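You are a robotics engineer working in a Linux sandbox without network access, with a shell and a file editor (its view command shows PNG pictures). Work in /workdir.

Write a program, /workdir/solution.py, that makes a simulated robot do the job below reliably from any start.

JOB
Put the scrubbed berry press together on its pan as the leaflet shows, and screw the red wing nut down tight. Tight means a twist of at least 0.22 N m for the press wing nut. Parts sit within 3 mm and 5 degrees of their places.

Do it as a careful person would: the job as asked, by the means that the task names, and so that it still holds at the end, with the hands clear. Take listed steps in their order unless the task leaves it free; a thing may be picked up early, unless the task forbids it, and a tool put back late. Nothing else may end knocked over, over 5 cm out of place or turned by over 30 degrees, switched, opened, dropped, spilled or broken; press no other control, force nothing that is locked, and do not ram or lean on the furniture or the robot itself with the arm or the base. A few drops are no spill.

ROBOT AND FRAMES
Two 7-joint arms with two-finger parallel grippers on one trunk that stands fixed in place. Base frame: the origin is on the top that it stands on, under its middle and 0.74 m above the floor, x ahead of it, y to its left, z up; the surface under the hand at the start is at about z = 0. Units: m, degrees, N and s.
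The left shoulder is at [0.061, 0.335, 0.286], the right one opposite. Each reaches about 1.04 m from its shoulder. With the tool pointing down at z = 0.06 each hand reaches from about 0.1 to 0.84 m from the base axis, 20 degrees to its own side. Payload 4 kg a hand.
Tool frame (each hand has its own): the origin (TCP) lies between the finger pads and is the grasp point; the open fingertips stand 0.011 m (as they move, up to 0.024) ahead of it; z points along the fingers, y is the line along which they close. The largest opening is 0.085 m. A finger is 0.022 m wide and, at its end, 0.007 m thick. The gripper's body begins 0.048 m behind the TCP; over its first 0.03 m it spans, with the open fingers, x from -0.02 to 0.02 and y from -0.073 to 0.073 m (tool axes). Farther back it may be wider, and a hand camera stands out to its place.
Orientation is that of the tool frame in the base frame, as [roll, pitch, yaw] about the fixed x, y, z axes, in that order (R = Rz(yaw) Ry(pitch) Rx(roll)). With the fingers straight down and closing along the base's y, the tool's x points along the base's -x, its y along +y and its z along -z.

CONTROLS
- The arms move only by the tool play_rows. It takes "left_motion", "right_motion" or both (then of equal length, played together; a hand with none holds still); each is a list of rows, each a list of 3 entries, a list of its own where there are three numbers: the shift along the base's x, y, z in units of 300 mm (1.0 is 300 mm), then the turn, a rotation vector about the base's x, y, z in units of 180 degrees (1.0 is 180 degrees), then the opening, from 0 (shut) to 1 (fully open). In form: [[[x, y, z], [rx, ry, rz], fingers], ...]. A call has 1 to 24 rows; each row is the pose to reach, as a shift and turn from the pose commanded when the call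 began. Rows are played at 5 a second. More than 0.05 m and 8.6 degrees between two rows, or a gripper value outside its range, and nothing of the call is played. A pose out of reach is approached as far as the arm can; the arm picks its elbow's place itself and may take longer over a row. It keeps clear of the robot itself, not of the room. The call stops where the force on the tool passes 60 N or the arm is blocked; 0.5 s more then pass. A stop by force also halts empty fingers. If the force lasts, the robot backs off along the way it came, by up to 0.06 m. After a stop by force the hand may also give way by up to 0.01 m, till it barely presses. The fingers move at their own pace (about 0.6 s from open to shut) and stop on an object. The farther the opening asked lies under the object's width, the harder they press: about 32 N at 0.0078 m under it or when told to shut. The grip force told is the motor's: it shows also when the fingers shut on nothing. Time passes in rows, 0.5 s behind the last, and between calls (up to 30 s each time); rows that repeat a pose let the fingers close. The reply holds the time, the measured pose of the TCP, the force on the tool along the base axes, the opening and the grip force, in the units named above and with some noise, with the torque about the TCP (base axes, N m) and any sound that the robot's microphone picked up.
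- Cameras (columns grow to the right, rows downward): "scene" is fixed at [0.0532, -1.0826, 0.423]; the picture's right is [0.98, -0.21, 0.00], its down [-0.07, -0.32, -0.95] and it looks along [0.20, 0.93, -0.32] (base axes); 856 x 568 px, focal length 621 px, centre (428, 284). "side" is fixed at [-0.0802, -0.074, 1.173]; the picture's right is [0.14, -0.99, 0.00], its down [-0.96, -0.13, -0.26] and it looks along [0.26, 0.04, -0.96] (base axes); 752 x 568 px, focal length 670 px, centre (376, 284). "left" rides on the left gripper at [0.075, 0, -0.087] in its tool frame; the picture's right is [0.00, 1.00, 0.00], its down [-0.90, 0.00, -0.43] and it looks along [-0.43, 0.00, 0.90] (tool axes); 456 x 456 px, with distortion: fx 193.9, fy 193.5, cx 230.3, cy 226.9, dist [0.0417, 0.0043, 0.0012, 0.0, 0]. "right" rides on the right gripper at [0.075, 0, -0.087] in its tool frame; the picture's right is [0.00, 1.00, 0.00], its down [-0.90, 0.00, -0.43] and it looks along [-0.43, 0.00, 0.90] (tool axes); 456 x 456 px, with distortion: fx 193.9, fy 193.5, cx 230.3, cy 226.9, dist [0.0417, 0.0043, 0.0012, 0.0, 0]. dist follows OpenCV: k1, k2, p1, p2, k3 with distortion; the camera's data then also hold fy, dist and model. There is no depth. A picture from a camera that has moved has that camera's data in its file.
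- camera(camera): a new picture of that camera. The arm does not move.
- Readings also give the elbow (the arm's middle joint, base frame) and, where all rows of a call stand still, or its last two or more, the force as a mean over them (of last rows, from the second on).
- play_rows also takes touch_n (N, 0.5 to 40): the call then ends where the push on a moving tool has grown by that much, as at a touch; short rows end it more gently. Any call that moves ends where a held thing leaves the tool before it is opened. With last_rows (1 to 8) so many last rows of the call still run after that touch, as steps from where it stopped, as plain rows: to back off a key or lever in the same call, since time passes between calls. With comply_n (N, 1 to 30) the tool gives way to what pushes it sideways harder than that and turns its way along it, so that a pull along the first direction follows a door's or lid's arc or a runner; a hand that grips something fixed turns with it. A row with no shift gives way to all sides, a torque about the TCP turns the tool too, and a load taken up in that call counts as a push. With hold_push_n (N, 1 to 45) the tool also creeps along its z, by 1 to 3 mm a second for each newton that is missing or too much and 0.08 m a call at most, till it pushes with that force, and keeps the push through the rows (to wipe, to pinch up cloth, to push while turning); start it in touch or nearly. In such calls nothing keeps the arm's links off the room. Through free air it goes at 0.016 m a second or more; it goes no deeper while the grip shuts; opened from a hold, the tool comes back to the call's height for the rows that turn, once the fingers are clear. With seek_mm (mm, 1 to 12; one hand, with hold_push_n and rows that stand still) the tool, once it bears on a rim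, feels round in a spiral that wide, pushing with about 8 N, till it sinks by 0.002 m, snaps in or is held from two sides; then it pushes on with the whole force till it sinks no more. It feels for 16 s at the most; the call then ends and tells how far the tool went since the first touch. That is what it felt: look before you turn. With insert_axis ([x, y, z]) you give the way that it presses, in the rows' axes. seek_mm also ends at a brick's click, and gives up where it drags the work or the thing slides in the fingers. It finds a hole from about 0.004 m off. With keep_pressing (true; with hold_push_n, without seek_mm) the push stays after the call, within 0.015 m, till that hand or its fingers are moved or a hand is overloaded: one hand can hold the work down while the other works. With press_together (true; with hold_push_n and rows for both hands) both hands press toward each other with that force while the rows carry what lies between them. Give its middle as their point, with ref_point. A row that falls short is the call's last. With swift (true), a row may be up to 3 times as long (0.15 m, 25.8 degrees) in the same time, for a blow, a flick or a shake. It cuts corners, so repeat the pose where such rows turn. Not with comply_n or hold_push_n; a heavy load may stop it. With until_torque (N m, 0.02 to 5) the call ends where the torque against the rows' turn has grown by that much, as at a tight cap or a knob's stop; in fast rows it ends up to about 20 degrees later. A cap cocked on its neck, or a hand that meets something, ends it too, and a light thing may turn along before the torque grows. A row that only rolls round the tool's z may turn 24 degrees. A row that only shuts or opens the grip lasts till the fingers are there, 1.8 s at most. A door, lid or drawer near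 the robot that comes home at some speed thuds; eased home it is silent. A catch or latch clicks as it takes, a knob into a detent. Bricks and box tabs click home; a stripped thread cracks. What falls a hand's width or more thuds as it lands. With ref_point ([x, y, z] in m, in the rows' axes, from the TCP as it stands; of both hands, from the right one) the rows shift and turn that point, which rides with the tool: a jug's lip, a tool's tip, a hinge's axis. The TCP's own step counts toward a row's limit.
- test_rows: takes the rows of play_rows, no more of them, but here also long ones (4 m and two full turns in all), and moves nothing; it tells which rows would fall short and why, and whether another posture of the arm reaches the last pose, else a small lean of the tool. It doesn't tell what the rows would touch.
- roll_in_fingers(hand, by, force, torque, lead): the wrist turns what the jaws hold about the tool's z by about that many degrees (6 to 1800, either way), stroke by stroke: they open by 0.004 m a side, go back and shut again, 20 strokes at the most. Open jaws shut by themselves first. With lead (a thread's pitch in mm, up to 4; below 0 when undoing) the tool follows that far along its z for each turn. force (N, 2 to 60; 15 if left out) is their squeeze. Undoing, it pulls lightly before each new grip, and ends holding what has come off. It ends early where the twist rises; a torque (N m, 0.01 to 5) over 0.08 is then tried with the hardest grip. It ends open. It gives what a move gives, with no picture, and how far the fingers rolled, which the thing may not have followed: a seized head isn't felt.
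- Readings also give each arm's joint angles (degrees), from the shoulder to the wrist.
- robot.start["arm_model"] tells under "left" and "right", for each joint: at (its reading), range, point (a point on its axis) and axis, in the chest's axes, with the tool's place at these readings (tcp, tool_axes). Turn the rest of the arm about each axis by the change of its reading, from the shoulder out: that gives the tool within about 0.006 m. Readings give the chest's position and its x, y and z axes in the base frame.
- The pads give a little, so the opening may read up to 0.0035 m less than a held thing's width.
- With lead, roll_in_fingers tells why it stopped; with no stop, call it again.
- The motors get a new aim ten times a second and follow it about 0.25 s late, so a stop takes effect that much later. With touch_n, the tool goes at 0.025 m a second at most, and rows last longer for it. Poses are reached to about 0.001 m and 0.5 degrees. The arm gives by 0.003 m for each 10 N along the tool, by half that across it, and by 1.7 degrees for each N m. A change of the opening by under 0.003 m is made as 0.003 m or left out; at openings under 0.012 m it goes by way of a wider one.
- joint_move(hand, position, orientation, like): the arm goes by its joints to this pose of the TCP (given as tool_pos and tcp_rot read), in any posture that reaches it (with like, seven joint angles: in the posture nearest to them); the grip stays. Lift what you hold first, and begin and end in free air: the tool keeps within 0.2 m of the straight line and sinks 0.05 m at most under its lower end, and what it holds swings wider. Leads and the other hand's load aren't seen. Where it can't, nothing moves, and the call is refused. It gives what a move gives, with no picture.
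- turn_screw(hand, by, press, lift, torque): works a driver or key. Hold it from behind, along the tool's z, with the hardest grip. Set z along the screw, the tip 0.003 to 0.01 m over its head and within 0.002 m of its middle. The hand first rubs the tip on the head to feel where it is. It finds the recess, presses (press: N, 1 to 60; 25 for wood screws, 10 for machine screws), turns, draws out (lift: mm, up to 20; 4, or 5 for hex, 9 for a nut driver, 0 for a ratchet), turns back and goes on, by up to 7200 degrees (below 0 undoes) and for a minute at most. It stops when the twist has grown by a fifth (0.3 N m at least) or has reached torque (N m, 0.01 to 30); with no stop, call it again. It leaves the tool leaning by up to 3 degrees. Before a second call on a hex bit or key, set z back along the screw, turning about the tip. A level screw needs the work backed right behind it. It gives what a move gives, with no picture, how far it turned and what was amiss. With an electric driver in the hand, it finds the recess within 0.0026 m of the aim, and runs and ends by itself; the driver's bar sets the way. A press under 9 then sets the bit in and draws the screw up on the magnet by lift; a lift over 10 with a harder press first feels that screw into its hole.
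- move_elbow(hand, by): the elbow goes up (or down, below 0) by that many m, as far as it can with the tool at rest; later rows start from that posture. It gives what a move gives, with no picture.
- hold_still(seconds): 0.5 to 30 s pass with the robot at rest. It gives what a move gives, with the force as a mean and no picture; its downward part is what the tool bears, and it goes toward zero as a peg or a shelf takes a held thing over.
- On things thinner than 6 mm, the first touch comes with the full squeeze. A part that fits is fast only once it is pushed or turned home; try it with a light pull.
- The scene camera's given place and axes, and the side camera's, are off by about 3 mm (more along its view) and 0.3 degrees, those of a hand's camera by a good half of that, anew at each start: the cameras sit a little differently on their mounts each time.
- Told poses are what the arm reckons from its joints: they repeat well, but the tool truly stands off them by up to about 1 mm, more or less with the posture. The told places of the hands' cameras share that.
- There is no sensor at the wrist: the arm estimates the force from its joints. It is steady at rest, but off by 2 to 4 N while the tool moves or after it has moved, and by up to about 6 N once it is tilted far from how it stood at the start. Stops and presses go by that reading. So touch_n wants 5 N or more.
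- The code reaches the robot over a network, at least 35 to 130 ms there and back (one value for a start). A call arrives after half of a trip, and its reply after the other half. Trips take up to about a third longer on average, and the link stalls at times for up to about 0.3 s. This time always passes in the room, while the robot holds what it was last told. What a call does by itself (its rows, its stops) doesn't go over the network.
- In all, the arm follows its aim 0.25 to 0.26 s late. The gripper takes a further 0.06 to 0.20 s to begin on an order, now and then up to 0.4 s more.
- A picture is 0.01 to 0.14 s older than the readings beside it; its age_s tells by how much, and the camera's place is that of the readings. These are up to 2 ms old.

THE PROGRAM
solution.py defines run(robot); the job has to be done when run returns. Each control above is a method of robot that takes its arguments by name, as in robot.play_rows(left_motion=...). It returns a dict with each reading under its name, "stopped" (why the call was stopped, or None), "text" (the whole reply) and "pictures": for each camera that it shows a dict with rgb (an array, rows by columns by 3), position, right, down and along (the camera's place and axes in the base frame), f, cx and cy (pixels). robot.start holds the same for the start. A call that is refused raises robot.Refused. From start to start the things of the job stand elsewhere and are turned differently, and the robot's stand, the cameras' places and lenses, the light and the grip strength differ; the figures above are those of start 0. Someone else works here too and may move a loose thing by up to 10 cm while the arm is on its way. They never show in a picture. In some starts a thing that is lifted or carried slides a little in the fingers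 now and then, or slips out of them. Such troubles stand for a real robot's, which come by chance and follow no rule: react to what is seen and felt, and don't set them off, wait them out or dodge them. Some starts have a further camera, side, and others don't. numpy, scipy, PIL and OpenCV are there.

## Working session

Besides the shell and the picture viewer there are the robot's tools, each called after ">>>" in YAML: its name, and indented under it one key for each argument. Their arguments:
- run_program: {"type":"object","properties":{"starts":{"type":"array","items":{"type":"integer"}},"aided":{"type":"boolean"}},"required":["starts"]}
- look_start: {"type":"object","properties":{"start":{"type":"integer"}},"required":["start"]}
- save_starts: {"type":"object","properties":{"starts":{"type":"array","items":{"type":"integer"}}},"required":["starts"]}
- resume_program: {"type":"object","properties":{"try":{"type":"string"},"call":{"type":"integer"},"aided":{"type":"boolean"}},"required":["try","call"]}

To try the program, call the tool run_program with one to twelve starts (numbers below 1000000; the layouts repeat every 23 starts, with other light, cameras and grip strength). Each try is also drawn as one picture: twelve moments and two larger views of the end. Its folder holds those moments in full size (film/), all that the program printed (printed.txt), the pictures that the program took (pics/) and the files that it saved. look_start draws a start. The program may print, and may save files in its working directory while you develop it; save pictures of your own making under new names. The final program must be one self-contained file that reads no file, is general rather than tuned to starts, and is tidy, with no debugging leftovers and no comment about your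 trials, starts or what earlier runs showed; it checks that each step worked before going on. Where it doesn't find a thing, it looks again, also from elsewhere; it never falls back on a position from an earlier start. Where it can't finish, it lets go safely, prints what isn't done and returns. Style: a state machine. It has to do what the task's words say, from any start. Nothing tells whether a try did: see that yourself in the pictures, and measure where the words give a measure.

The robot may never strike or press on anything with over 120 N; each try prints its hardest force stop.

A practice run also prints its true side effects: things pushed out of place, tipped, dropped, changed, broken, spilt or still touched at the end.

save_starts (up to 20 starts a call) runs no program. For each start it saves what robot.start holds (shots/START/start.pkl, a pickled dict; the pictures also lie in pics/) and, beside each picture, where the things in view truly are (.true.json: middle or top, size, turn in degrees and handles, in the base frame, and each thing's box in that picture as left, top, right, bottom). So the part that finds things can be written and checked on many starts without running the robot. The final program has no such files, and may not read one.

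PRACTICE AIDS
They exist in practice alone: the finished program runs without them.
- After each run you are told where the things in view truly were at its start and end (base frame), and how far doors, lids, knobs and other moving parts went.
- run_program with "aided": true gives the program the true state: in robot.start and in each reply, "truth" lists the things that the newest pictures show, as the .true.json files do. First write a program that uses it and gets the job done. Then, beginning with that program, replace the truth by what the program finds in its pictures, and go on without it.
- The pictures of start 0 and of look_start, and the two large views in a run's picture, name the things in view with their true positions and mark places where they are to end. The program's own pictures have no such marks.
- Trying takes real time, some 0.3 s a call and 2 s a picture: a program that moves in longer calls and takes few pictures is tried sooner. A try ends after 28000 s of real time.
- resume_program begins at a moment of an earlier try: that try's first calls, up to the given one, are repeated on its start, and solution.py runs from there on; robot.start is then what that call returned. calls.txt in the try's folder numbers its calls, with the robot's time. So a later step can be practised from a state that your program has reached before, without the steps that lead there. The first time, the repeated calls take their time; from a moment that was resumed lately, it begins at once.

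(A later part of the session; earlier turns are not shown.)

```bash
cd /workdir; grep -v -E '^$|^   #|^      pan' runs/014_start5/printed.txt | cut -c1-200; ls runs/014_start5/pics | grep png | tr '\n' ' '
```

```text
@2 CHOOSE collar 15 left grip 0 slant 0 cost 0.6 [417.0, -112.6] cpu 1
@5 sight collar True [0.9, 94.0] [1.2, -0.1] err [0.2, -0.7, 0.0] tilt 0
@7 sight collar True [0.88, 110.0] [0.2, -0.0] err [0.4, -0.7, 0.0] tilt 0
@9 sight collar True [0.83, 115.0] [0.3, -0.3] err [0.7, -1.1, 0.0] tilt 0
@15 inhand 0.0 err [-0.3, 0.3, -0.3] tilt 0
@19 inhand 0.0 err [0.1, 0.4, -0.5] tilt 0
@25 release collar off [0.1, 0.5, -0.2]
@29 sight collar True [0.91, 78.0] [1.3, 0.3] err [0.7, -0.8, 0.1] tilt 0
@30 CHOOSE wing nut ASIDE right grip 0 slant 0 cost 0.7 [508.2, -310.6] cpu 2
@35 sight wing nut True [0.69, 171.0] [0.4, 0.5]
@37 sight wing nut True [0.7, 170.0] [0.1, -0.0]
@39 sight wing nut True [0.67, 172.0] [0.1, -0.0]
@45 inhand 0.0
@47 inhand 0.0
@52 release wing nut off [0.7, 0.4, 0.2]
@56 sight wing nut True [0.71, 168.0] [0.6, 0.5]
@64 found wing nut [[0.46, -0.2]]
@64 CHOOSE wing nut 16 right grip 0 slant 0 cost 0.6 [460.4, -199.7] cpu 4
@67 sight wing nut True [0.67, 171.0] [-0.1, -0.3]
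@69 sight wing nut True [0.7, 169.0] [0.1, 0.1]
@71 sight wing nut True [0.67, 172.0] [0.1, 0.1]
@77 inhand 1.0
@81 inhand 0.0
@X air 0.1 None z 32.8 yaw 178.0 F [-0.9  0.5 -3.8] T [-0.09 -0.2   0.02] q7 123 
@X back z 32.6 yaw -152.5 F [-2.3 -0.5 -3.5] T [-0.14 -0.17  0.  ] q7 150 
@X air 0.2 None z 33.1 yaw 177.5 F [-0.7 -1.5 -3.2] T [ 0.25 -0.07 -0.03] q7 122 
@X back z 32.7 yaw -152.2 F [-0.2  0.3 -2. ] T [-0.15 -0.1   0.07] q7 150 
@X air 0.3 None z 33.6 yaw 177.5 F [-1.1  0.2 -2.7] T [-0.08 -0.16 -0.06] q7 122 
@X back z 33.3 yaw -152.6 F [-2.  -0.6 -2.3] T [-0.1  -0.26  0.03] q7 149 
@X touch z 10.5 yaw -152.5 F [ 0.9 -0.9 -1.4] T [ 0.04 -0.01  0.15] q7 149 
@X 60 None z 10.1 yaw 147.7 F [3.2 1.1 1. ] T [-0.1  -0.23  0.18] q7 94 
@X 120 None z 9.7 yaw 87.8 F [4.2 2.1 0.9] T [ 0.05 -0.18  0.21] q7 40 
@X 180 None z 9.4 yaw 27.6 F [ 4.4  2.2 -0.6] T [-0.34 -0.25  0.09] q7 -14 
@X 240 None z 9.1 yaw -32.2 F [2.5 1.6 2.3] T [-0.34 -0.51  0.19] q7 -67 
@X 300 None z 8.8 yaw -92.6 F [7.2 1.  2.1] T [-0.2   0.01  0.24] q7 -120 
@99 PROBE 0.2068
@X regrip z 8.6 yaw 87.7 F [-0.7 -1.5  1.3] T [0.19 0.01 0.2 ] q7 38 
@X 390 z 8.2 yaw -2.5 F [ 0.3 -0.3  5. ] T [-0.25  0.06  0.03] q7 -43 
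@X 480 z 7.7 yaw -92.5 F [1.4 1.8 2.3] T [-0.04 -0.23  0.08] q7 -122 
@108 PROBE 0.2056
@X regrip z 7.6 yaw 87.5 F [ 2.3  0.4 -0.7] T [-0.17  0.08  0.04] q7 36 
@X 570 z 7.2 yaw -2.0 F [ 0.8 -2.1  5.9] T [ 0.11 -0.01  0.12] q7 -44 
@X 660 z 6.9 yaw -92.5 F [1.1 0.4 4.6] T [-0.07 -0.11  0.12] q7 -124 
@117 PROBE 0.2049
@X regrip z 6.5 yaw 87.7 F [0.8 0.6 0.1] T [-0.13 -0.21  0.15] q7 35 
@X 750 z 5.9 yaw -2.4 F [ 2.3 -0.7  2.6] T [-0.13  0.05  0.12] q7 -46 
@X 840 z 5.3 yaw -92.0 F [2.3 2.7 3.5] T [-0.34 -0.05  0.19] q7 -124 
@126 PROBE 0.2033
@X regrip z 4.7 yaw 87.4 F [ 2.  -0.6 -0.8] T [-0.05 -0.05  0.18] q7 33 
@X 930 z 4.3 yaw -2.2 F [-0.8 -1.1  5.2] T [-0.13 -0.21 -0.02] q7 -47 
@X 1020 z 3.5 yaw -92.5 F [-0.1  0.6  4.4] T [-0.05 -0.06  0.09] q7 -127 
@135 PROBE 0.2015
@X regrip z 3.4 yaw 87.6 F [2.  1.8 0.3] T [-0.19 -0.11  0.03] q7 32 
@X 1110 z 2.9 yaw -2.4 F [ 1.3 -1.1  3.9] T [-0.11 -0.07  0.13] q7 -49 
@X 1200 z 2.2 yaw -92.5 F [4.2 1.7 3.7] T [-0.24  0.12  0.05] q7 -128 
@144 PROBE 0.2002
@X regrip z 2.5 yaw 87.3 F [ 2.2 -0.4  2.4] T [ 0.05 -0.05  0.1 ] q7 31 
@X 1290 z 2.0 yaw -2.3 F [ 1.9 -2.3  5.9] T [-0.02  0.04  0.09] q7 -50 
@X 1380 z 1.3 yaw -92.3 F [4.1 0.7 3.6] T [-0.16 -0.06  0.08] q7 -129 
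@153 PROBE 0.1993
@X regrip z 2.5 yaw 87.2 F [1.1 2.5 0.6] T [-0.38 -0.18  0.01] q7 30 
@X 1470 z 2.0 yaw -2.4 F [ 0.5 -0.7  4.6] T [-0.22 -0.18  0.1 ] q7 -50 
@X 1560 z 1.6 yaw -92.3 F [2.8 1.  3.9] T [-0.13 -0.07  0.14] q7 -130 
@162 PROBE 0.1995
@X regrip z 2.4 yaw 87.8 F [ 1.1 -0.2  0.8] T [ 0.06 -0.14  0.11] q7 30 
@X 1650 z 1.9 yaw -2.5 F [1.9 1.  5.5] T [-0.5   0.09  0.08] q7 -51 
@X 1740 z 1.5 yaw -92.3 F [4.1 1.9 3.3] T [-0.06  0.14  0.25] q7 -130 
@171 PROBE 0.1995
@X regrip z 1.7 yaw 87.5 F [ 1.  -0.2  0. ] T [-0.02 -0.35  0.02] q7 29 
@X 1830 z 1.0 yaw -2.1 F [ 0.1 -0.7  2.8] T [ 0.15 -0.58  0.02] q7 -51 
@X 1920 z 0.6 yaw -92.4 F [3.  1.1 4.7] T [-0.28  0.3   0.08] q7 -131 
@180 PROBE 0.1986
@X regrip z 1.4 yaw 87.4 F [0.2 0.3 1.1] T [-0.2  -0.15  0.14] q7 29 
@X 2010 z 0.9 yaw -2.2 F [0.6 2.1 5.5] T [-0.33 -0.06  0.05] q7 -52 
@X 2100 z 0.5 yaw -92.5 F [0.9 1.6 3.7] T [0.08 0.01 0.1 ] q7 -131 
@189 PROBE 0.1965
@X regrip z 2.4 yaw 87.6 F [ 1.   0.1 -1.3] T [-0.01 -0.42  0.  ] q7 29 
@X 2190 z 1.6 yaw -2.3 F [-1.  -1.3  5.9] T [-0.36  0.05 -0.07] q7 -52 
@X STOP 222.8280510527135 stopped in row 4 (right hand): the torque grew by the amount asked; the commanded pose is now the measured one z 1.6 yaw -15.2 F [-0.7 -0.3  0.3] T [ 0.26 -0.08  0.08] q7 -64
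@X step 0 z 1.6 yaw -14.8 F [-3.4  0.4  1. ] T [ 0.29 -0.05  0.09] q7 -63 
@X step 2 z 1.6 yaw -16.0 F [-1.8  1.3  0.3] T [-0.31  0.17  0.57] q7 -64 
@X step 4 z 1.5 yaw -17.9 F [-2.4  1.8 -1. ] T [ 0.19 -0.18  0.6 ] q7 -66 
@X step 6 z 1.4 yaw -20.1 F [-2.1  1.3  0.6] T [ 0.13 -0.04  0.6 ] q7 -68 
@X step 8 z 1.4 yaw -22.4 F [-0.4  2.6 -1. ] T [-0.14 -0.01  0.42] q7 -70 
@X step 10 z 1.4 yaw -24.2 F [-0.2  4.4 -0.4] T [-0.5   0.17  0.4 ] q7 -72 
@X step 12 z 1.5 yaw -26.5 F [1.1 1.  0.5] T [-0.45  0.19  0.38] q7 -74 
@X step 14 z 1.5 yaw -28.6 F [1.1 3.  0.3] T [-0.47 -0.2   0.37] q7 -76 
@X step 16 z 1.6 yaw -30.6 F [-2.3  1.3  2.5] T [-0.32 -0.1   0.16] q7 -77 
@X step 18 z 1.6 yaw -32.8 F [-0.6  2.6  0. ] T [ 0.06 -0.21  0.22] q7 -79 
@X step 20 z 1.6 yaw -34.9 F [-0.6  0.   1.6] T [-0.35 -0.03  0.17] q7 -81 
@X step 22 z 1.6 yaw -37.0 F [0.2 1.1 0.5] T [-0.04 -0.07  0.12] q7 -83 
@X held z 1.6 yaw -37.4 F [-0.5  1.8  2.1] T [-0.51  0.27 -0.15] q7 -83 
@211 PROBE 0.1996
cpu 5.402123646
229_left.png 230_right.png 233_left.png 235_left.png 237_left.png 244_left.png 248_left.png 258_left.png 265_right.png 267_right.png 269_right.png 276_right.png 278_right.png 287_right.png 292_right.png 294_right.png 296_right.png 299_right.png 301_right.png 304_right.png 310_right.png 314_right.png 327_right.png 338_right.png 347_right.png 357_right.png 367_right.png 376_right.png 386_right.png 395_right.png 405_right.png 414_right.png 424_right.png 433_right.png 455_right.png 460_right.png 462_right.png 
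```

```bash
cd /workdir; ls; wc -l src/*; cat build.sh
```

```text
__pycache__
build.sh
dev
pics
runs
shots
solution.py
src
start0
v
   84 src/a_head.py
  120 src/b_kin.py
  121 src/c_shapes.py
  237 src/d_view.py
  134 src/e_parts.py
  155 src/f_find.py
  170 src/g_arm.py
  143 src/h_world.py
  440 src/j_job.py
 1604 total
#!/bin/bash
# ./build.sh            -> final program
# ./build.sh dev [file] -> with the logging hook (and an experiment that redefines run)
cd /workdir
cat src/*.py > solution.py
if [ "$1" = dev ]; then [ -n "$2" ] && cat "$2" >> solution.py; cat dev/hook.py >> solution.py; fi
python3 -m py_compile solution.py && wc -l solution.py
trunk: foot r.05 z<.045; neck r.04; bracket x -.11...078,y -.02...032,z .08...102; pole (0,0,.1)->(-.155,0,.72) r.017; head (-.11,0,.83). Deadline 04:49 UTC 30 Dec
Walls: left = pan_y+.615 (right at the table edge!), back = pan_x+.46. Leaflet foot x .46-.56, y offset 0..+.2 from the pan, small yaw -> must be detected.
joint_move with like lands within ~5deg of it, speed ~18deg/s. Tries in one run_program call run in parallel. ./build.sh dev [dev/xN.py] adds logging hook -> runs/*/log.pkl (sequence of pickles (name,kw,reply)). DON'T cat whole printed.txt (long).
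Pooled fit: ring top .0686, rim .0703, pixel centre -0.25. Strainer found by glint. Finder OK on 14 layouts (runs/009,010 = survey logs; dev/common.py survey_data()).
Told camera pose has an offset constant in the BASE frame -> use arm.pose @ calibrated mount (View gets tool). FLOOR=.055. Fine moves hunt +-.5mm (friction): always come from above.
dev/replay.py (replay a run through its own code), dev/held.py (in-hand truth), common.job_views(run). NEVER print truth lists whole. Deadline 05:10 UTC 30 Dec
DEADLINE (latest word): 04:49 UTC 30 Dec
```

```bash
cd /workdir; cat src/j_job.py
```

```text
# ---------------------------------------------------------------- the job

OPEN_HAND = hand_spheres(FULL_OPENING)
PARKED = np.radians([0, -30, 0, 55, 0, 55])
APPROACH_PLAY = 0.02
RELEASE_PLAY = 0.008
SEATED_WITHIN = 0.0035
PROBES = 0.001 * np.array([(0, 0), (2, 0), (-2, 0), (0, 1.5), (0, -1.5), (4, 0), (-4, 0)])
TIGHTENING_TORQUE = 0.45
SETBACKS_PER_SEAT = 10


@dataclass(eq=False)
class Part(Body):
    kind: Kind = None
    seat: Seat = None

    def spheres(self, hold):
        """The part as spheres in the frame of the tool, which has the pose hold in the part's frame."""
        points = self.shape.points[::len(self.shape.points) // 90 + 1] * [1, 1, 0.95] + [0, 0, 0.001]
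        return np.pad(apply(inverse(hold), points), ((0, 0), (0, 1)), constant_values=0.001)


@dataclass(eq=False)
class Task:
    """One trip of a part to a seat. While the part is gripped, hold is the tool's pose in the part's frame."""
    part: Part
    seat: Seat
    arm: Arm
    grip: Grip
    way: Way
    hold: np.ndarray = None
    setbacks: int = 0

    @property
    def short(self):
        """How far the hand still is above the end of its way."""
        return self.arm.height - self.way.end[2, 3]


class Job:
    """The state machine. Each state is a method that returns the next state, or raises a Setback."""

    def __init__(self, robot):
        self.readings = Readings(robot)
        self.arms = [Arm(self.readings, hand) for hand in ("left", "right")]
        self.views = [arm.first_view for arm in self.arms]
        self.world = self.rack = self.task = self.active = None
        self.parts, self.pans, self.mishaps = [], {}, Counter()
        self.setbacks = 0

    def run(self):
        for view in self.views:
            learn_cast(view)
        state = self.locate_pan
        while state:
            try:
                state = state()
            except Setback as setback:
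                print(f"Setback in {state.__name__}: {setback}")
                self.setbacks += 1
                if self.setbacks >= SETBACKS_PER_SEAT:
                    state = self.give_up
                elif self.task:
                    state = self.recover

    @property
    def open_seats(self):
        return [seat for seat in SEATS if not any(part.seat is seat for part in self.parts)]

    # ------------------------------------------------------------ getting about

    def travel(self, arm, posture, carried=OPEN_HAND):
        if self.active not in (None, arm):
            self.park(self.active)
        self.active = arm
        for via in self.world.route(arm, posture, carried):
            arm.swing(via)

    def park(self, arm):
        self.travel(arm, np.append(PARKED, np.clip(arm.posture[6], -2, 2)))
        self.world.resting[arm], self.active = arm.body(), None

    def look_from(self, arms, eye, azimuths=range(0, 360, 30), tilts=(10, 25)):
        """A view from the point eye by the first of the arms that gets there, in a list; else an empty list."""
        for arm in arms:
            goals = np.array([aimed(azimuth, tilt) for azimuth in azimuths for tilt in tilts])
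            goals[:, :3, 3] = eye - goals[:, :3, :3] @ arm.lens.mount[:3, 3]
            posture = self.world.best_posture(arm, goals, OPEN_HAND)
            if posture is not None:
                self.travel(arm, posture)
                if arm.opening < FULL_OPENING - 0.01:
                    arm.set_opening(FULL_OPENING)
                return [arm.look()]
        return []

    def look_over_side(self, arm):
        """Views of the arm's half of the bench, from other places after each setback."""
        centre = self.world.pan.pose[:3, 3] + apply(turn("z", 140 * self.setbacks), (0.04 * bool(self.setbacks), 0, 0))
        return [view for x, y in ((-0.15, 0.2), (0.1, 0.2), (0.13, 0.42), (-0.07, 0.45))
                for view in self.look_from([arm], centre + [x, arm.side * y, 0.42])]

    # ------------------------------------------------------------ planning

    def way_to_seat(self, arm, seat, grip, hold, start):
        turns = STRAINER.turns if seat.any_turn else seat.kind.turns
        ways = [Way(end) for end in self.world.pan.pose @ seat.pose @ turns @ hold]
        if seat is SEATS[-1] and angle_between(ways[0].end[:3, 2], -UP) > 12:
            return None
        return self.world.best_way(arm, ways, [(hand_spheres(grip.width + RELEASE_PLAY), ())], start)

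    def way_to_part(self, arm, part, grip):
        bends = (1.0, 0.11 if part.kind is STAVE else 0.006)
        ways = [Way(end, bend) for end in part.pose @ part.kind.turns @ grip.pose for bend in bends]
        loads = [(hand_spheres(grip.width + APPROACH_PLAY), ()),
                 (part.spheres(grip.pose), (part, self.rack, self.world.pan) if part.kind is STAVE else (part,))]
        return self.world.best_way(arm, ways, loads, arm.posture)

    def free_spots(self, part):
        """Seats on the bare bench, the roomiest and nearest first."""
        centre = self.world.pan.pose[:3, 3]
        points = grid((0.38, 0.0), (0.2, 0.48), 0.04, 0.03).reshape(-1, 3)
        room = np.min([body.distance(points) for body in self.world.occluders(part)], axis=0) - part.shape.radius
        merits = np.minimum(room, 0.1) - 0.05 * length(points - part.middle) - 0.05 * length(points - centre)
        return [Seat(part.kind, inverse(self.world.pan.pose) @ shift(*points[best, :2]), 0.0, any_turn=True)
                for best in np.argsort(-merits)[:4] if room[best] > 0.02]

    def best_task(self, picks, seats):
        """The best of the picks, each (cost, part, arm, grip, way), that also leads to one of the seats, or None."""
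        best_cost, best = np.inf, None
        for cost, part, arm, grip, way in sorted(picks, key=lambda pick: pick[0]):
            for seat in seats(part) if cost + 0.4 < best_cost else ():
                onward = self.way_to_seat(arm, seat, grip, grip.pose, way.top)
                if onward and cost + onward.cost < best_cost:
                    best_cost, best = cost + onward.cost, Task(part, seat, arm, grip, way)
        return best

    # ------------------------------------------------------------ looking

    def racked(self):
        """For each slot of the rack the stave that stands in it, or None."""
        return [next((part for part in self.parts if part in self.world.things and length(part.pose[:3, 3] - foot) < 0.004),
                     None) for foot in (self.rack.pose @ SLOTS)[:, :3, 3]]

    def sight(self, part, views):
        """Corrects the part's place by the views; tells whether the last of them shows it there.

        A stave has little outline against the others, so it is placed by the rack that it stands in.
        """
        racked = self.racked()
        if part in racked:
            rack = Body(rack_shape(racked), self.rack.pose)
            self.rack.pose = relocated(rack, views, self.world.occluders(self.rack, *racked), turning=1).pose
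            for stave, slot in zip(racked, SLOTS):
                if stave:
                    stave.pose = self.rack.pose @ slot
        others = self.world.occluders(part)
        found = part if part in racked else relocated(part, views, others, turning=3 * bool(part.kind.period))
        seen = support(found, views[-1:], others)[0] > part.kind.sure
        if seen:
            part.pose = found.pose
        return seen

    def measure(self):
        """Takes the held part's place in the hand from a picture; gives the pan as the same picture shows it."""
        task = self.task
        view = task.arm.look()
        held = slid(Body(task.part.shape, view.tool @ inverse(task.hold)), view)
        task.hold = inverse(held.pose) @ view.tool
        return refined(self.pans[task.arm], [view], (0.0005, 0.0005, 0.0003, 0, 0, 0.1), self.world.things + [held],
                       reaches=(2.5, 2))

    def is_seated(self, part, seat):
        """Whether the part's pose is that of the seat, as closely as a picture can tell."""
        errors = difference(part.pose @ part.kind.turns, self.pans[self.task.arm].pose @ seat.pose)
        turned = 0 if seat.any_turn or not part.kind.period else length(errors[:, 3:]).min()
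        return length(errors[0, :3]) < 0.003 and turned < 5

    # ------------------------------------------------------------ the states that find things

    def locate_pan(self):
        """Finds the pan, from where the hands are or else from higher up."""
        if self.setbacks:
            for arm in self.arms:
                roll = 60 * np.sign(arm.posture[6])
                arm.go(shift(z=min(0.05, 0.5 - arm.height)) @ arm.aim @ turn("z", roll))
                self.views.append(arm.look())
        pan = find_pan(self.views)
        if not pan:
            raise Setback("the pan was not found")
        self.world, self.views, self.setbacks = World(self.arms, pan), [], 0
        return self.survey

    def survey(self):
        """Measures the pan with each hand's camera, and takes pictures of the whole bench."""
        world, pan_views = self.world, []
        centre = world.pan.pose[:3, 3]
        self.park(self.arms[1])
        for arm in self.arms:
            outward, near = heading(centre - arm.kinematics.shoulder) + 13 * self.setbacks * (-1) ** self.setbacks, []
            for swing, tilt, height in ((-110, 0, 0.33), (-40, 15, 0.4), (40, 0, 0.33), (110, 15, 0.4)):
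                azimuth = outward + swing * arm.side
                eye = centre + apply(turn("z", azimuth), (0 if tilt else 0.06, 0, height))
                near += self.look_from([arm], eye, azimuth + np.array([-10, 0, 10]), [tilt])
            if len(near) < 3:
                raise Setback("the pan could not be seen from enough sides")
            self.pans[arm] = calibrate(arm.lens, world.pan, near)
            pan_views += near
            self.views += near + self.look_over_side(arm)
        turned = turn_to_outlet(self.pans[arm], pan_views)
        if turned is None:
            raise Setback("the pan's outlet was not found")
        self.pans = {arm: Body(PAN, pan.pose @ turned) for arm, pan in self.pans.items()}
        world.pan, self.setbacks = self.pans[arm], 0
        return self.take_stock

    def take_stock(self):
        """Finds the leaflet, the rack and the loose parts in the pictures, after a setback in more of them."""
        world = self.world
        for arm in self.arms[::-1] if self.setbacks else ():
            self.views += self.look_over_side(arm)
        world.things, parts = [], []
        leaflet = find_leaflet(self.views, world.pan)
        if leaflet:
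            world.furniture[-1] = leaflet
        elif self.setbacks < 2:
            raise Setback("the leaflet was not found")
        for kind in (FULL_RACK, PRESS_PLATE, NUT, COLLAR, SPACER, HOOP, DRAIN_PLATE, STRAINER):
            count = max(1, sum(seat.kind is kind for seat in SEATS))
            found = candidates(kind, self.views, world.pan.pose[:3, 3] + [0.04, 0, 0], (0.4, 0.6), world.occluders(), count)
            if len(found) < count:
                raise Setback(f"the {kind.name} was not found")
            if kind is FULL_RACK:
                self.rack = Body(RACK, found[0].pose)
                parts += [Part(STAVE.shape, self.rack.pose @ slot, STAVE) for slot in SLOTS]
            else:
                parts += [Part(kind.shape, body.pose, kind) for body in found]
            world.things = [self.rack] + parts
        self.parts, self.views, self.setbacks = parts, [], 0
        return self.choose

    def search(self):
        """Looks for a part that may not be where it was thought to be: first nearby, then all over the bench."""
        task, part, world = self.task, self.task.part, self.world
        if part in world.things:
            world.things.remove(part)
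        centre, views = part.middle * [1, 1, 0], []
        arms = sorted(self.arms, key=lambda arm: arm is not task.arm)
        for azimuth in 50 * self.setbacks + np.array([0, 120, 240]):
            views += self.look_from(arms, centre + apply(turn("z", azimuth), (0.07, 0, 0.36)))
        others = world.occluders()
        places = [Body(part.shape, pose) for pose in (part.pose, self.pans[task.arm].pose @ task.seat.pose)]
        found = [relocated(body, views, others, 3 * bool(part.kind.period), 0.006) for body in places if views]
        found = [body for body in found if support(body, views, others)[0] > part.kind.sure + 0.1]
        found += candidates(part.kind, views, centre, 0.16, others, 1)
        if not found:
            views += [view for arm in arms for view in self.look_over_side(arm)]
            found = candidates(part.kind, views, world.pan.pose[:3, 3] + [0.04, 0, 0], (0.4, 0.6), others, 1)
        if not found:
            raise Setback(f"the {part.kind.name} was not found")
        part.pose = max(found, key=lambda body: support(body, views, others)[0]).pose
        world.things.append(part)
        if task.seat in SEATS[:-1] and self.is_seated(part, task.seat):
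            part.seat, self.setbacks = task.seat, 0
        return self.choose

    # ------------------------------------------------------------ the states that move a part

    def choose(self):
        """Plans the trip that fills the next seat, or else one that puts its part where it can be gripped anew."""
        if not self.open_seats:
            return self.finish
        seat, picks = self.open_seats[0], []
        for part in (part for part in self.parts if part.kind is seat.kind and not part.seat):
            for (rank, grip), arm in itertools.product(enumerate(seat.kind.grips), self.arms):
                way = self.way_to_part(arm, part, grip)
                if way:
                    habit = 0.2 * rank + 0.3 * (arm is not self.active) + 0.4 * self.mishaps[part, arm, grip]
                    picks.append((way.cost + habit, part, arm, grip, way))
        task = self.best_task(picks, lambda part: [seat]) or self.best_task(picks, self.free_spots)
        if not task:
            raise Setback(f"no grip on the {seat.kind.name}")
        self.task = task
        return self.approach

    def approach(self):
        """Brings the open fingers about the part, looking at it on the way."""
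        part, arm, way = self.task.part, self.task.arm, self.task.way
        self.travel(arm, way.top)
        hold, rise, views = inverse(part.pose) @ way.end, max(0.06, 0.135 - way.end[2, 3]), []
        arm.grip = FULL_OPENING
        arm.go(*way.between(1, rise), pause=1)
        for lower in (0.045, 0.0, 0.0):
            views.append(arm.look())
            if not self.sight(part, views):
                arm.go(*way.between(rise, 1))
                raise Setback(f"the {part.kind.name} is not where it was")
            way.end, arm.grip = part.pose @ hold, self.task.grip.width + APPROACH_PLAY
            if rise > lower and arm.feel(way.at(rise), *way.between(rise, lower)):
                raise Setback(f"the hand met something on its way to the {part.kind.name}")
            rise = lower
        if length(way.end[:3, 3] - arm.pose[:3, 3]) > 0.001:
            arm.aim = arm.pose
            arm.go(way.end, pause=1)
        return self.grasp

    def grasp(self):
        """Grips the part and lifts it. The pads square it up, save for shifts along them and a turn between them."""
        task, arm = self.task, self.task.arm
        arm.set_opening(0)
        if abs(arm.opening - task.grip.width) > 0.004:
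            raise Setback(f"the {task.part.kind.name} is not between the fingers")
        error = difference(inverse(task.way.end) @ arm.pose, np.eye(4)) * [1, 0, 1, 0, 1, 0]
        task.hold = inverse(task.part.pose) @ task.way.end @ nudged(np.eye(4), error)
        self.world.things.remove(task.part)
        arm.go(*task.way.between(0, 0.04), stride=0.01)
        arm.go(*task.way.between(0.04, 1))
        return self.carry

    def carry(self):
        """Brings the held part to just over its guide and lines it up."""
        task, arm, seat = self.task, self.task.arm, self.task.seat
        way = self.way_to_seat(arm, seat, task.grip, task.hold, arm.posture)
        if not way:
            raise Setback(f"no way to the seat of the {seat.kind.name}")
        if seat is SEATS[-1]:
            way.top[6] = np.radians(150)
            way.end = shift(z=way.end[2, 3] - HOVER) @ arm.kinematics.pose(way.top)
        task.way = way
        self.travel(arm, way.top, np.vstack([hand_spheres(task.grip.width), task.part.spheres(task.hold)]))
        turned = heading((inverse(self.world.pan.pose @ seat.pose) @ way.end @ inverse(task.hold))[:2, 0])
        entry = seat.entry - seat.pose[2, 3]
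        arm.go(way.at(entry + 0.04), pause=1)
        for rise in (entry + 0.018, entry + 0.008):
            way.end = self.measure().pose @ seat.pose @ turn("z", turned) @ task.hold
            arm.settle(way.at(rise), inverse(task.hold)[:3, 3])
        return self.start_thread if seat is SEATS[-1] else self.insert

    def insert(self):
        """Lowers the part until it rests on its seat. Where it catches on a rim, it is tried a little to the side."""
        task, arm, way = self.task, self.task.arm, self.task.way
        place, entry = way.end @ inverse(task.hold), task.seat.entry - task.seat.pose[2, 3]
        for probe in PROBES:
            if probe.any():
                way.end = place @ shift(*probe) @ task.hold
                arm.rise_to(way.end[2, 3] + entry + 0.005)
                arm.settle(way.at(entry + 0.005), inverse(task.hold)[:3, 3])
            arm.sink_to(way.end[2, 3] + entry - 0.006, stride=0.0015)
            if task.short < entry - 0.004:
                arm.sink_to(way.end[2, 3] - 0.004)
            if task.short > SEATED_WITHIN:
                self.measure()
                way.end = place @ shift(*probe) @ task.hold
            if task.short <= SEATED_WITHIN:
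                return self.release
        raise Setback(f"the {task.part.kind.name} did not go home")

    def release(self):
        task, arm = self.task, self.task.arm
        arm.set_opening(task.grip.width + RELEASE_PLAY)
        task.part.pose, task.hold = task.way.end @ inverse(task.hold), None
        self.world.things.append(task.part)
        arm.go(shift(z=0.04) @ arm.aim, stride=0.01)
        arm.grip = min(task.grip.width + 0.03, FULL_OPENING)
        arm.go(shift(z=0.03) @ arm.aim, pause=1)
        return self.check

    def check(self):
        """Makes sure from a picture that the part has stayed where it was put."""
        task = self.task
        seen = self.sight(task.part, [task.arm.look()])
        task.arm.go(task.way.at(1))
        if task.seat not in SEATS:
            return self.search
        if not seen or not self.is_seated(task.part, task.seat):
            raise Setback(f"the {task.part.kind.name} is not seen in its place")
        task.part.seat, self.setbacks = task.seat, 0
        return self.choose

    def start_thread(self):
        return self.screw

    def screw(self):
        return self.release

    # ------------------------------------------------------------ the states for trouble, and the last ones

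    def holds_part(self):
        task = self.task
        return bool(task) and task.hold is not None and abs(task.arm.opening - task.grip.width) < 0.004

    def recover(self):
        """Takes the hand up into free air, and goes on from what it still holds."""
        task, arm = self.task, self.active or self.task.arm
        task.setbacks += 1
        self.mishaps[task.part, task.arm, task.grip] += 1
        if not self.holds_part():
            task.hold = None
            if arm.grip == 0:
                arm.set_opening(task.grip.width + RELEASE_PLAY)
            arm.rise_to(HOVER)
            return self.choose if task.part.seat else self.search
        arm.rise_to(HOVER)
        return self.put_aside if task.setbacks > 1 else self.carry

    def put_aside(self):
        """Sends the held part to a free spot of the bench instead of its seat."""
        task = self.task
        ways = [(self.way_to_seat(task.arm, spot, task.grip, task.hold, task.arm.posture), spot)
                for spot in self.free_spots(task.part)]
        task.seat = min(ways, key=lambda pair: pair[0].cost if pair[0] else np.inf, default=(None, task.seat))[1]
        return self.carry

    def give_up(self):
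        """Sets down what the hand holds, clears the hand away and tells what is left to do."""
        with suppress(Setback):
            if self.holds_part():
                self.task.arm.rise_to(HOVER)
                self.put_aside()
                self.carry()
        with suppress(Setback):
            if self.holds_part():
                self.task.arm.sink_to(0.02)
                self.task.arm.set_opening(self.task.grip.width + RELEASE_PLAY)
            if self.active:
                self.active.rise_to(HOVER)
                self.park(self.active)
        left = Counter(seat.kind.name for seat in self.open_seats)
        print("Not done. Not in place:", ", ".join(f"{count} x {name}" for name, count in left.items()))

    def finish(self):
        with suppress(Setback):
            self.park(self.active)
        print("The press is put together and its wing nut is tight.")


def run(robot):
    Job(robot).run()
```

```bash
cd /workdir; cat src/a_head.py src/g_arm.py src/h_world.py
```

```text
"""Assembles the berry press on its pan and screws the wing nut down.

The parts are found with the hand cameras by fitting their known shapes to the
edges in the pictures. Each grasp is planned on a model of the arms and of what
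stands on the table. A state machine (class Job) takes the parts in the
leaflet's order and checks each one before it goes on.

Lengths are in metres and angles in degrees, joint angles in radians.
"""
import itertools
from collections import Counter
from contextlib import suppress
from dataclasses import dataclass, field, replace
from functools import cached_property

import cv2
import numpy as np
from scipy.spatial import cKDTree
from scipy.spatial.transform import Rotation

UP = np.array([0.0, 0.0, 1.0])


# ---------------------------------------------------------------- poses

def shift(x=0.0, y=0.0, z=0.0):
    pose = np.eye(4)
    pose[:3, 3] = x, y, z
    return pose


def turn(axis, degrees):
    i, j = {"x": (1, 2), "y": (2, 0), "z": (0, 1)}[axis]
    cos, sin = np.cos(np.radians(degrees)), np.sin(np.radians(degrees))
    pose = np.eye(4)
    pose[[i, i, j, j], [i, j, i, j]] = cos, -sin, sin, cos
    return pose


def inverse(pose):
    return np.linalg.inv(pose)


def apply(pose, points):
    return np.asarray(points) @ pose[:3, :3].T + pose[:3, 3]


def nudged(pose, change):
    """The pose shifted and turned about its own origin, in the outer frame's axes."""
    new = pose.copy()
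    new[:3, :3] = Rotation.from_rotvec(change[3:], degrees=True).as_matrix() @ pose[:3, :3]
    new[:3, 3] += change[:3]
    return new


def difference(goal, start):
    """The change that nudges start onto goal."""
    twist = Rotation.from_matrix(goal[..., :3, :3] @ np.swapaxes(start[..., :3, :3], -1, -2))
    return np.concatenate([goal[..., :3, 3] - start[..., :3, 3], twist.as_rotvec(degrees=True)], axis=-1)


def length(vectors):
    return np.sqrt(np.einsum("...i,...i", vectors, vectors))


def unit(vectors):
    return vectors / np.maximum(length(vectors), 1e-12)[..., None]


def wrapped(degrees, period=360.0):
    return (degrees + period / 2) % period - period / 2


def heading(vector):
    return np.degrees(np.arctan2(vector[1], vector[0]))


def angle_between(a, b):
    return np.degrees(np.arccos(np.clip(unit(a) @ unit(b), -1, 1)))


def aimed(azimuth, tilt=0.0):
    """A tool that points down, then swung by tilt toward azimuth, its camera on that side."""
    return turn("z", azimuth) @ turn("y", -tilt) @ turn("x", 180)


# ---------------------------------------------------------------- driving the arms

TOUCH = 7.0


class Setback(Exception):
    """A step that did not work as planned."""


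class Readings:
    """The robot, and the newest of each of its readings."""

    def __init__(self, robot):
        self.robot, self.values = robot, dict(robot.start)

    def call(self, control, **arguments):
        try:
            reply = getattr(self.robot, control)(**arguments)
        except self.robot.Refused as refusal:
            raise Setback(f"{control} was refused: {refusal}") from None
        self.values.update(reply)
        return reply


class Arm:
    ROWS_PER_CALL = 24

    def __init__(self, readings, hand):
        self.readings, self.hand = readings, hand
        self.side = 1 if hand == "left" else -1
        self.kinematics = Kinematics(readings.robot.start, hand)
        self.aim, self.grip = self.pose, min(self.opening, FULL_OPENING)
        picture = readings.robot.start["pictures"].get(hand) or self._picture()
        self.lens = Lens(inverse(self.pose) @ camera_pose(picture))
        self.first_view = View(picture, self.lens, self.pose, self.grip)
        foot = self.kinematics.points[0, :2]
        self.base = Body(Shape(Tube(0, 0.047, 0, 0.2, foot), Tube(0, 0.058, 0.2, 0.33, foot)), np.eye(4))

    def _reading(self, name):
        return np.array(self.readings.values[f"{self.hand}_{name}"], float)

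    @property
    def pose(self):
        pose = shift(*self._reading("tool_pos"))
        pose[:3, :3] = Rotation.from_euler("xyz", self._reading("tcp_rot"), degrees=True).as_matrix()
        return pose

    @property
    def height(self):
        return self._reading("tool_pos")[2]

    @property
    def posture(self):
        return np.radians(self._reading("joint angles"))

    @property
    def opening(self):
        return float(self._reading("gripper_width"))

    @property
    def force(self):
        return self._reading("wrist_force")

    @property
    def torque(self):
        return self._reading("ft_torque")

    def body(self):
        """The whole arm, as it stands now, as an obstacle."""
        (tool,), (points,), _ = self.kinematics.chain(self.posture[None])
        palm = apply(tool, (0, 0, -0.11))
        return Body(Shape(Rod(points[1], points[3], 0.065), Rod(points[3], points[5], 0.06), Rod(points[5], palm, 0.06),
                          Ball(palm, 0.11), Ball(apply(tool, (0, 0, -0.03)), 0.08)), np.eye(4))

    def _picture(self):
        return self.readings.call("camera", camera=self.hand)["pictures"][self.hand]

    def look(self):
        return View(self._picture(), self.lens, self.pose, min(self.opening, FULL_OPENING))

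    def _rows(self, poses):
        changes = difference(np.array(poses), self.aim) / [0.3, 0.3, 0.3, 180, 180, 180]
        return [[change[:3].tolist(), change[3:].tolist(), self.grip / FULL_OPENING] for change in changes]

    def _calls(self, goals, stride, sweep, pause):
        """The poses on the way through the goals, in lots that one call can play."""
        poses, start = [], self.aim
        for goal in goals:
            change = difference(goal, start)
            count = int(np.ceil(max(length(change[:3]) / stride, length(change[3:]) / sweep, 1e-6)))
            poses += [nudged(start, change * step / count) for step in range(1, count + 1)]
            start = goal
        poses += poses[-1:] * pause
        size = min(self.ROWS_PER_CALL, int(170 / sweep))
        return [poses[first:first + size] for first in range(0, len(poses), size)]

    def move(self, *goals, stride=0.04, sweep=7.0, pause=0, **options):
        """Moves along straight lines through the goals; tells why it stopped early, else None."""
        for poses in self._calls(goals, stride, sweep, pause):
            reply = self.readings.call("play_rows", **{f"{self.hand}_motion": self._rows(poses)}, **options)
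            short = next((f"{name}: {text}" for name, text in reply.items() if "out of reach" in name), None)
            if reply["stopped"] or short:
                self.aim = self.pose
                return reply["stopped"] or short
            self.aim = poses[-1]
        return None

    def go(self, *goals, **options):
        """A move through free air, which has to arrive."""
        why = self.move(*goals, **options)
        if why:
            raise Setback(why)
        if length(difference(self.aim, self.pose)[:3]) > 0.002:
            self.aim = self.pose

    def feel(self, *goals, stride=0.005):
        """A slow move that ends at a touch; tells whether there was one."""
        why = self.move(*goals, stride=stride, touch_n=TOUCH)
        if why and "as much as was asked" not in why:
            raise Setback(why)
        return bool(why)

    def settle(self, goal, point):
        """Comes down onto the goal, as judged at a point of the tool frame.

        Friction makes the joints stop short in a way that repeats, so each correction also comes from above.
        """
        for _ in range(3):
            self.aim, above = self.pose, shift(z=0.006) @ goal
            self.go(above, above, goal, stride=0.012, pause=1)
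            if length(apply(goal, point) - apply(self.pose, point)) < 0.0005:
                break

    def rise_to(self, height, stride=0.015):
        if self.height < height:
            self.aim = self.pose
            self.go(shift(z=height - self.height) @ self.aim, stride=stride)

    def sink_to(self, height, stride=0.005):
        """Feels its way straight down. A touch is tried once more, as the force estimate may have been wrong."""
        for _ in range(4):
            before = self.height
            if before < height + 0.001 or not self.feel(shift(z=height - before) @ self.aim, stride=stride):
                return
            if before - self.height < 0.002:
                return
            stride = min(stride, 0.002)

    def set_opening(self, opening, pause=2):
        self.grip = float(np.clip(opening, 0, FULL_OPENING))
        self.move(self.aim, pause=pause)

    def swing(self, posture):
        """Goes to the posture on a straight line of the joints, in pieces short enough to be taken directly."""
        start = self.posture
        pieces = int(np.ceil((np.abs(posture - start) / np.radians([50, 40, 50, 50, 80, 60, 150])).max() + 1e-9))
        for like in np.linspace(start, posture, pieces + 1)[1:]:
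            goal = self.kinematics.pose(like)
            try:
                why = self.readings.call(
                    "joint_move", hand=self.hand, position=goal[:3, 3].tolist(), like=np.degrees(like).tolist(),
                    orientation=Rotation.from_matrix(goal[:3, :3]).as_euler("xyz", degrees=True).tolist())["stopped"]
            except Setback:
                why = self.move(*self.kinematics.chain(np.linspace(self.posture, like, 7)[1:])[0])
            arrived = not why and length(difference(goal, self.pose)[:3]) < 0.003
            self.aim = goal if arrived else self.pose
            if why or np.abs(self.posture - like).max() > np.radians(25):
                raise Setback(why or "the arm took another posture")


# ---------------------------------------------------------------- planning

HOVER = 0.31
RISES = np.array([0, 0.012, 0.025, 0.04, 0.06, 0.085, 0.115, 0.15, 0.2, 1.0])


def tightness(room):
    """From 0 with ample room to 1 with none left; infinite where room lacks."""
    return np.where(room > 0, np.exp(-np.abs(room)), np.inf)


def travel_cost(posture, postures):
    return 0.06 * np.abs(postures - posture) @ [1, 1, 1, 1, 1, 1, 0.5]


@dataclass(eq=False)
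class Way:
    """A path between a tool pose and the free air above it: straight up, from the rise bend on toward the wrist."""
    end: np.ndarray
    bend: float = 1.0
    cost: float = 0.0
    top: np.ndarray = None

    def at(self, rise):
        rise = min(rise, HOVER - self.end[2, 3])
        back = unit(self.end[:3, 0] * [1, 1, 0]) * (1 if self.end[2, 0] < -0.1 else -1)
        return shift(*(rise * UP + np.interp(rise - self.bend, (0, 0.034, 0.25), (0, 0.04, 0.09)) * back)) @ self.end

    def between(self, start, stop):
        """The poses to go through from one rise to another."""
        corners = [rise for rise in (self.bend, self.bend + 0.034) if min(start, stop) < rise < max(start, stop)]
        return [self.at(rise) for rise in sorted(corners, reverse=stop < start) + [stop]]


class World:
    """What stands on the bench, as far as it is known. The bench and its pan stand in a corner of the room.

    The last piece of furniture is the leaflet: until that is found, all the room that it could take up.
    """

    CORNER = np.array([0.46, 0.615])
    BERTH = 0.012

    def __init__(self, arms, pan):
        self.pan = pan
        unknown = Body(Shape(Block((0.25, 0.9, 0.27), shift(0.34, 0.1, 0.135))), shift(*pan.pose[:3, 3]))
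        self.furniture = [Body(TRUNK, np.eye(4)), *[arm.base for arm in arms], unknown]
        self.resting = {arm: arm.body() for arm in arms}
        self.things = []

    def occluders(self, *but):
        return [body for body in (self.pan, *self.furniture, *self.things) if body not in but]

    def gaps(self, spheres, arm, ignore=()):
        """How much room each set of spheres has. What is no part of the job gets a wider berth."""
        centres, radii = spheres[..., :3], spheres[..., 3]
        nearest = (self.pan.pose[:2, 3] + self.CORNER - centres[..., :2]).min(axis=-1) - self.BERTH
        wide = self.furniture + [body for other, body in self.resting.items() if other is not arm]
        for body in (*wide, self.pan, *self.things):
            if body not in ignore:
                distance = body.distance(centres, radii + 0.06) - (self.BERTH if body in wide else 0.0005)
                nearest = np.minimum(nearest, distance)
        return np.where((centres[..., 2] > 1.3 * radii - 0.002).all(axis=-1), (nearest - radii).min(axis=-1), -1.0)

    def hand_risk(self, arm, tools, carried, ignore=()):
        spheres = np.broadcast_to(carried, tools.shape[:-2] + carried.shape).copy()
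        spheres[..., :3] = carried[:, :3] @ np.swapaxes(tools[..., :3, :3], -1, -2) + tools[..., None, :3, 3]
        return tightness(self.gaps(spheres, arm, ignore) / 0.008)

    def link_risk(self, arm, postures):
        hand, links = arm.kinematics.spheres(postures, hand_spheres(FULL_OPENING)[::3])
        own = length(hand[:, :, None, :3] - links[:, None, :4, :3]) - hand[:, :, None, 3] - links[:, None, :4, 3]
        return tightness(np.minimum(self.gaps(links, arm, [arm.base]), own.min(axis=(1, 2))) / 0.025)

    def posture_risk(self, arm, postures):
        straight_wrist = np.exp(-np.abs(postures[:, 5]) / 0.25)
        return self.link_risk(arm, postures) + tightness((arm.kinematics.leeway(postures) - 3) / 10) + straight_wrist

    def best_posture(self, arm, goals, carried):
        """The safest near posture that holds one of the goals, or None."""
        postures, which = arm.kinematics.solutions(goals)
        if not len(postures):
            return None
        costs = (self.hand_risk(arm, goals, carried)[which] + self.posture_risk(arm, postures)
                 + travel_cost(arm.posture, postures))
        return postures[costs.argmin()] if np.isfinite(costs.min()) else None

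    def best_way(self, arm, ways, loads, start):
        """The best of the ways for an arm that comes from the posture start, or None.

        Each load is a set of spheres that ride with the tool, and the bodies that it may touch.
        """
        paths = np.array([[way.at(rise) for rise in RISES] for way in ways])
        costs = np.array([way.cost + 0.3 * (way.bend < 1) for way in ways])
        costs += np.max([self.hand_risk(arm, paths, *load).max(axis=1) for load in loads], axis=0)
        free = np.flatnonzero(np.isfinite(costs))
        if not len(free):
            return None
        postures, which = arm.kinematics.solutions(paths[free, 0])
        if not len(postures):
            return None
        which, risks = free[which], self.posture_risk(arm, postures)
        for goals in paths[which][:, [3, 5, 7, 8, 9]].swapaxes(0, 1):
            before, postures = postures, arm.kinematics.follow(postures, goals, 3)
            smooth = arm.kinematics.reaches(postures, goals) & (np.abs(postures - before).max(axis=1) < 0.7)
            risks = np.maximum(risks, np.where(smooth, self.posture_risk(arm, postures), np.inf))
        costs = costs[which] + risks + travel_cost(start, postures)
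        best = costs.argmin()
        return replace(ways[which[best]], cost=costs[best], top=postures[best]) if np.isfinite(costs[best]) else None

    def route(self, arm, goal, carried):
        """Postures to swing through, the goal last."""
        kinematics, ends = arm.kinematics, np.array([arm.posture, goal])

        def risks(postures):
            tools = kinematics.chain(postures)[0]
            return np.maximum(self.hand_risk(arm, tools, carried), self.link_risk(arm, postures)), tools[:, 2, 3]

        bearable, heights = risks(ends)
        bearable, lowest = np.clip(bearable.max() + 0.1, 0.4, 1.0), heights.min() - 0.03

        def clear(a, b):
            risk, heights = risks(np.linspace(a, b, int(np.abs(b - a).max() / 0.07) + 3)[1:-1])
            return risk.max() <= bearable and heights.min() > lowest

        if clear(*ends):
            return [goal]
        random = np.random.default_rng(0)
        trees = [[[ends[0]]], [[goal]]]
        for attempt in range(400):
            near, far = trees[attempt % 2], trees[1 - attempt % 2]
            spread = np.radians([30, 20, 30, 20, 30, 25, 40]) * (0.4 + attempt / 150)
            via = np.clip(ends[0] + random.random(7) * (goal - ends[0]) + spread * random.normal(size=7),
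                          kinematics.low + 0.1, kinematics.high - 0.1)
            branch, other = (min(tree, key=lambda path: length(path[-1] - via)) for tree in (near, far))
            if clear(branch[-1], via):
                near.append(branch + [via])
                if clear(via, other[-1]):
                    path = branch + [via] + other[::-1]
                    return (path[::-1] if attempt % 2 else path)[1:]
        raise Setback("no way leads there")
```

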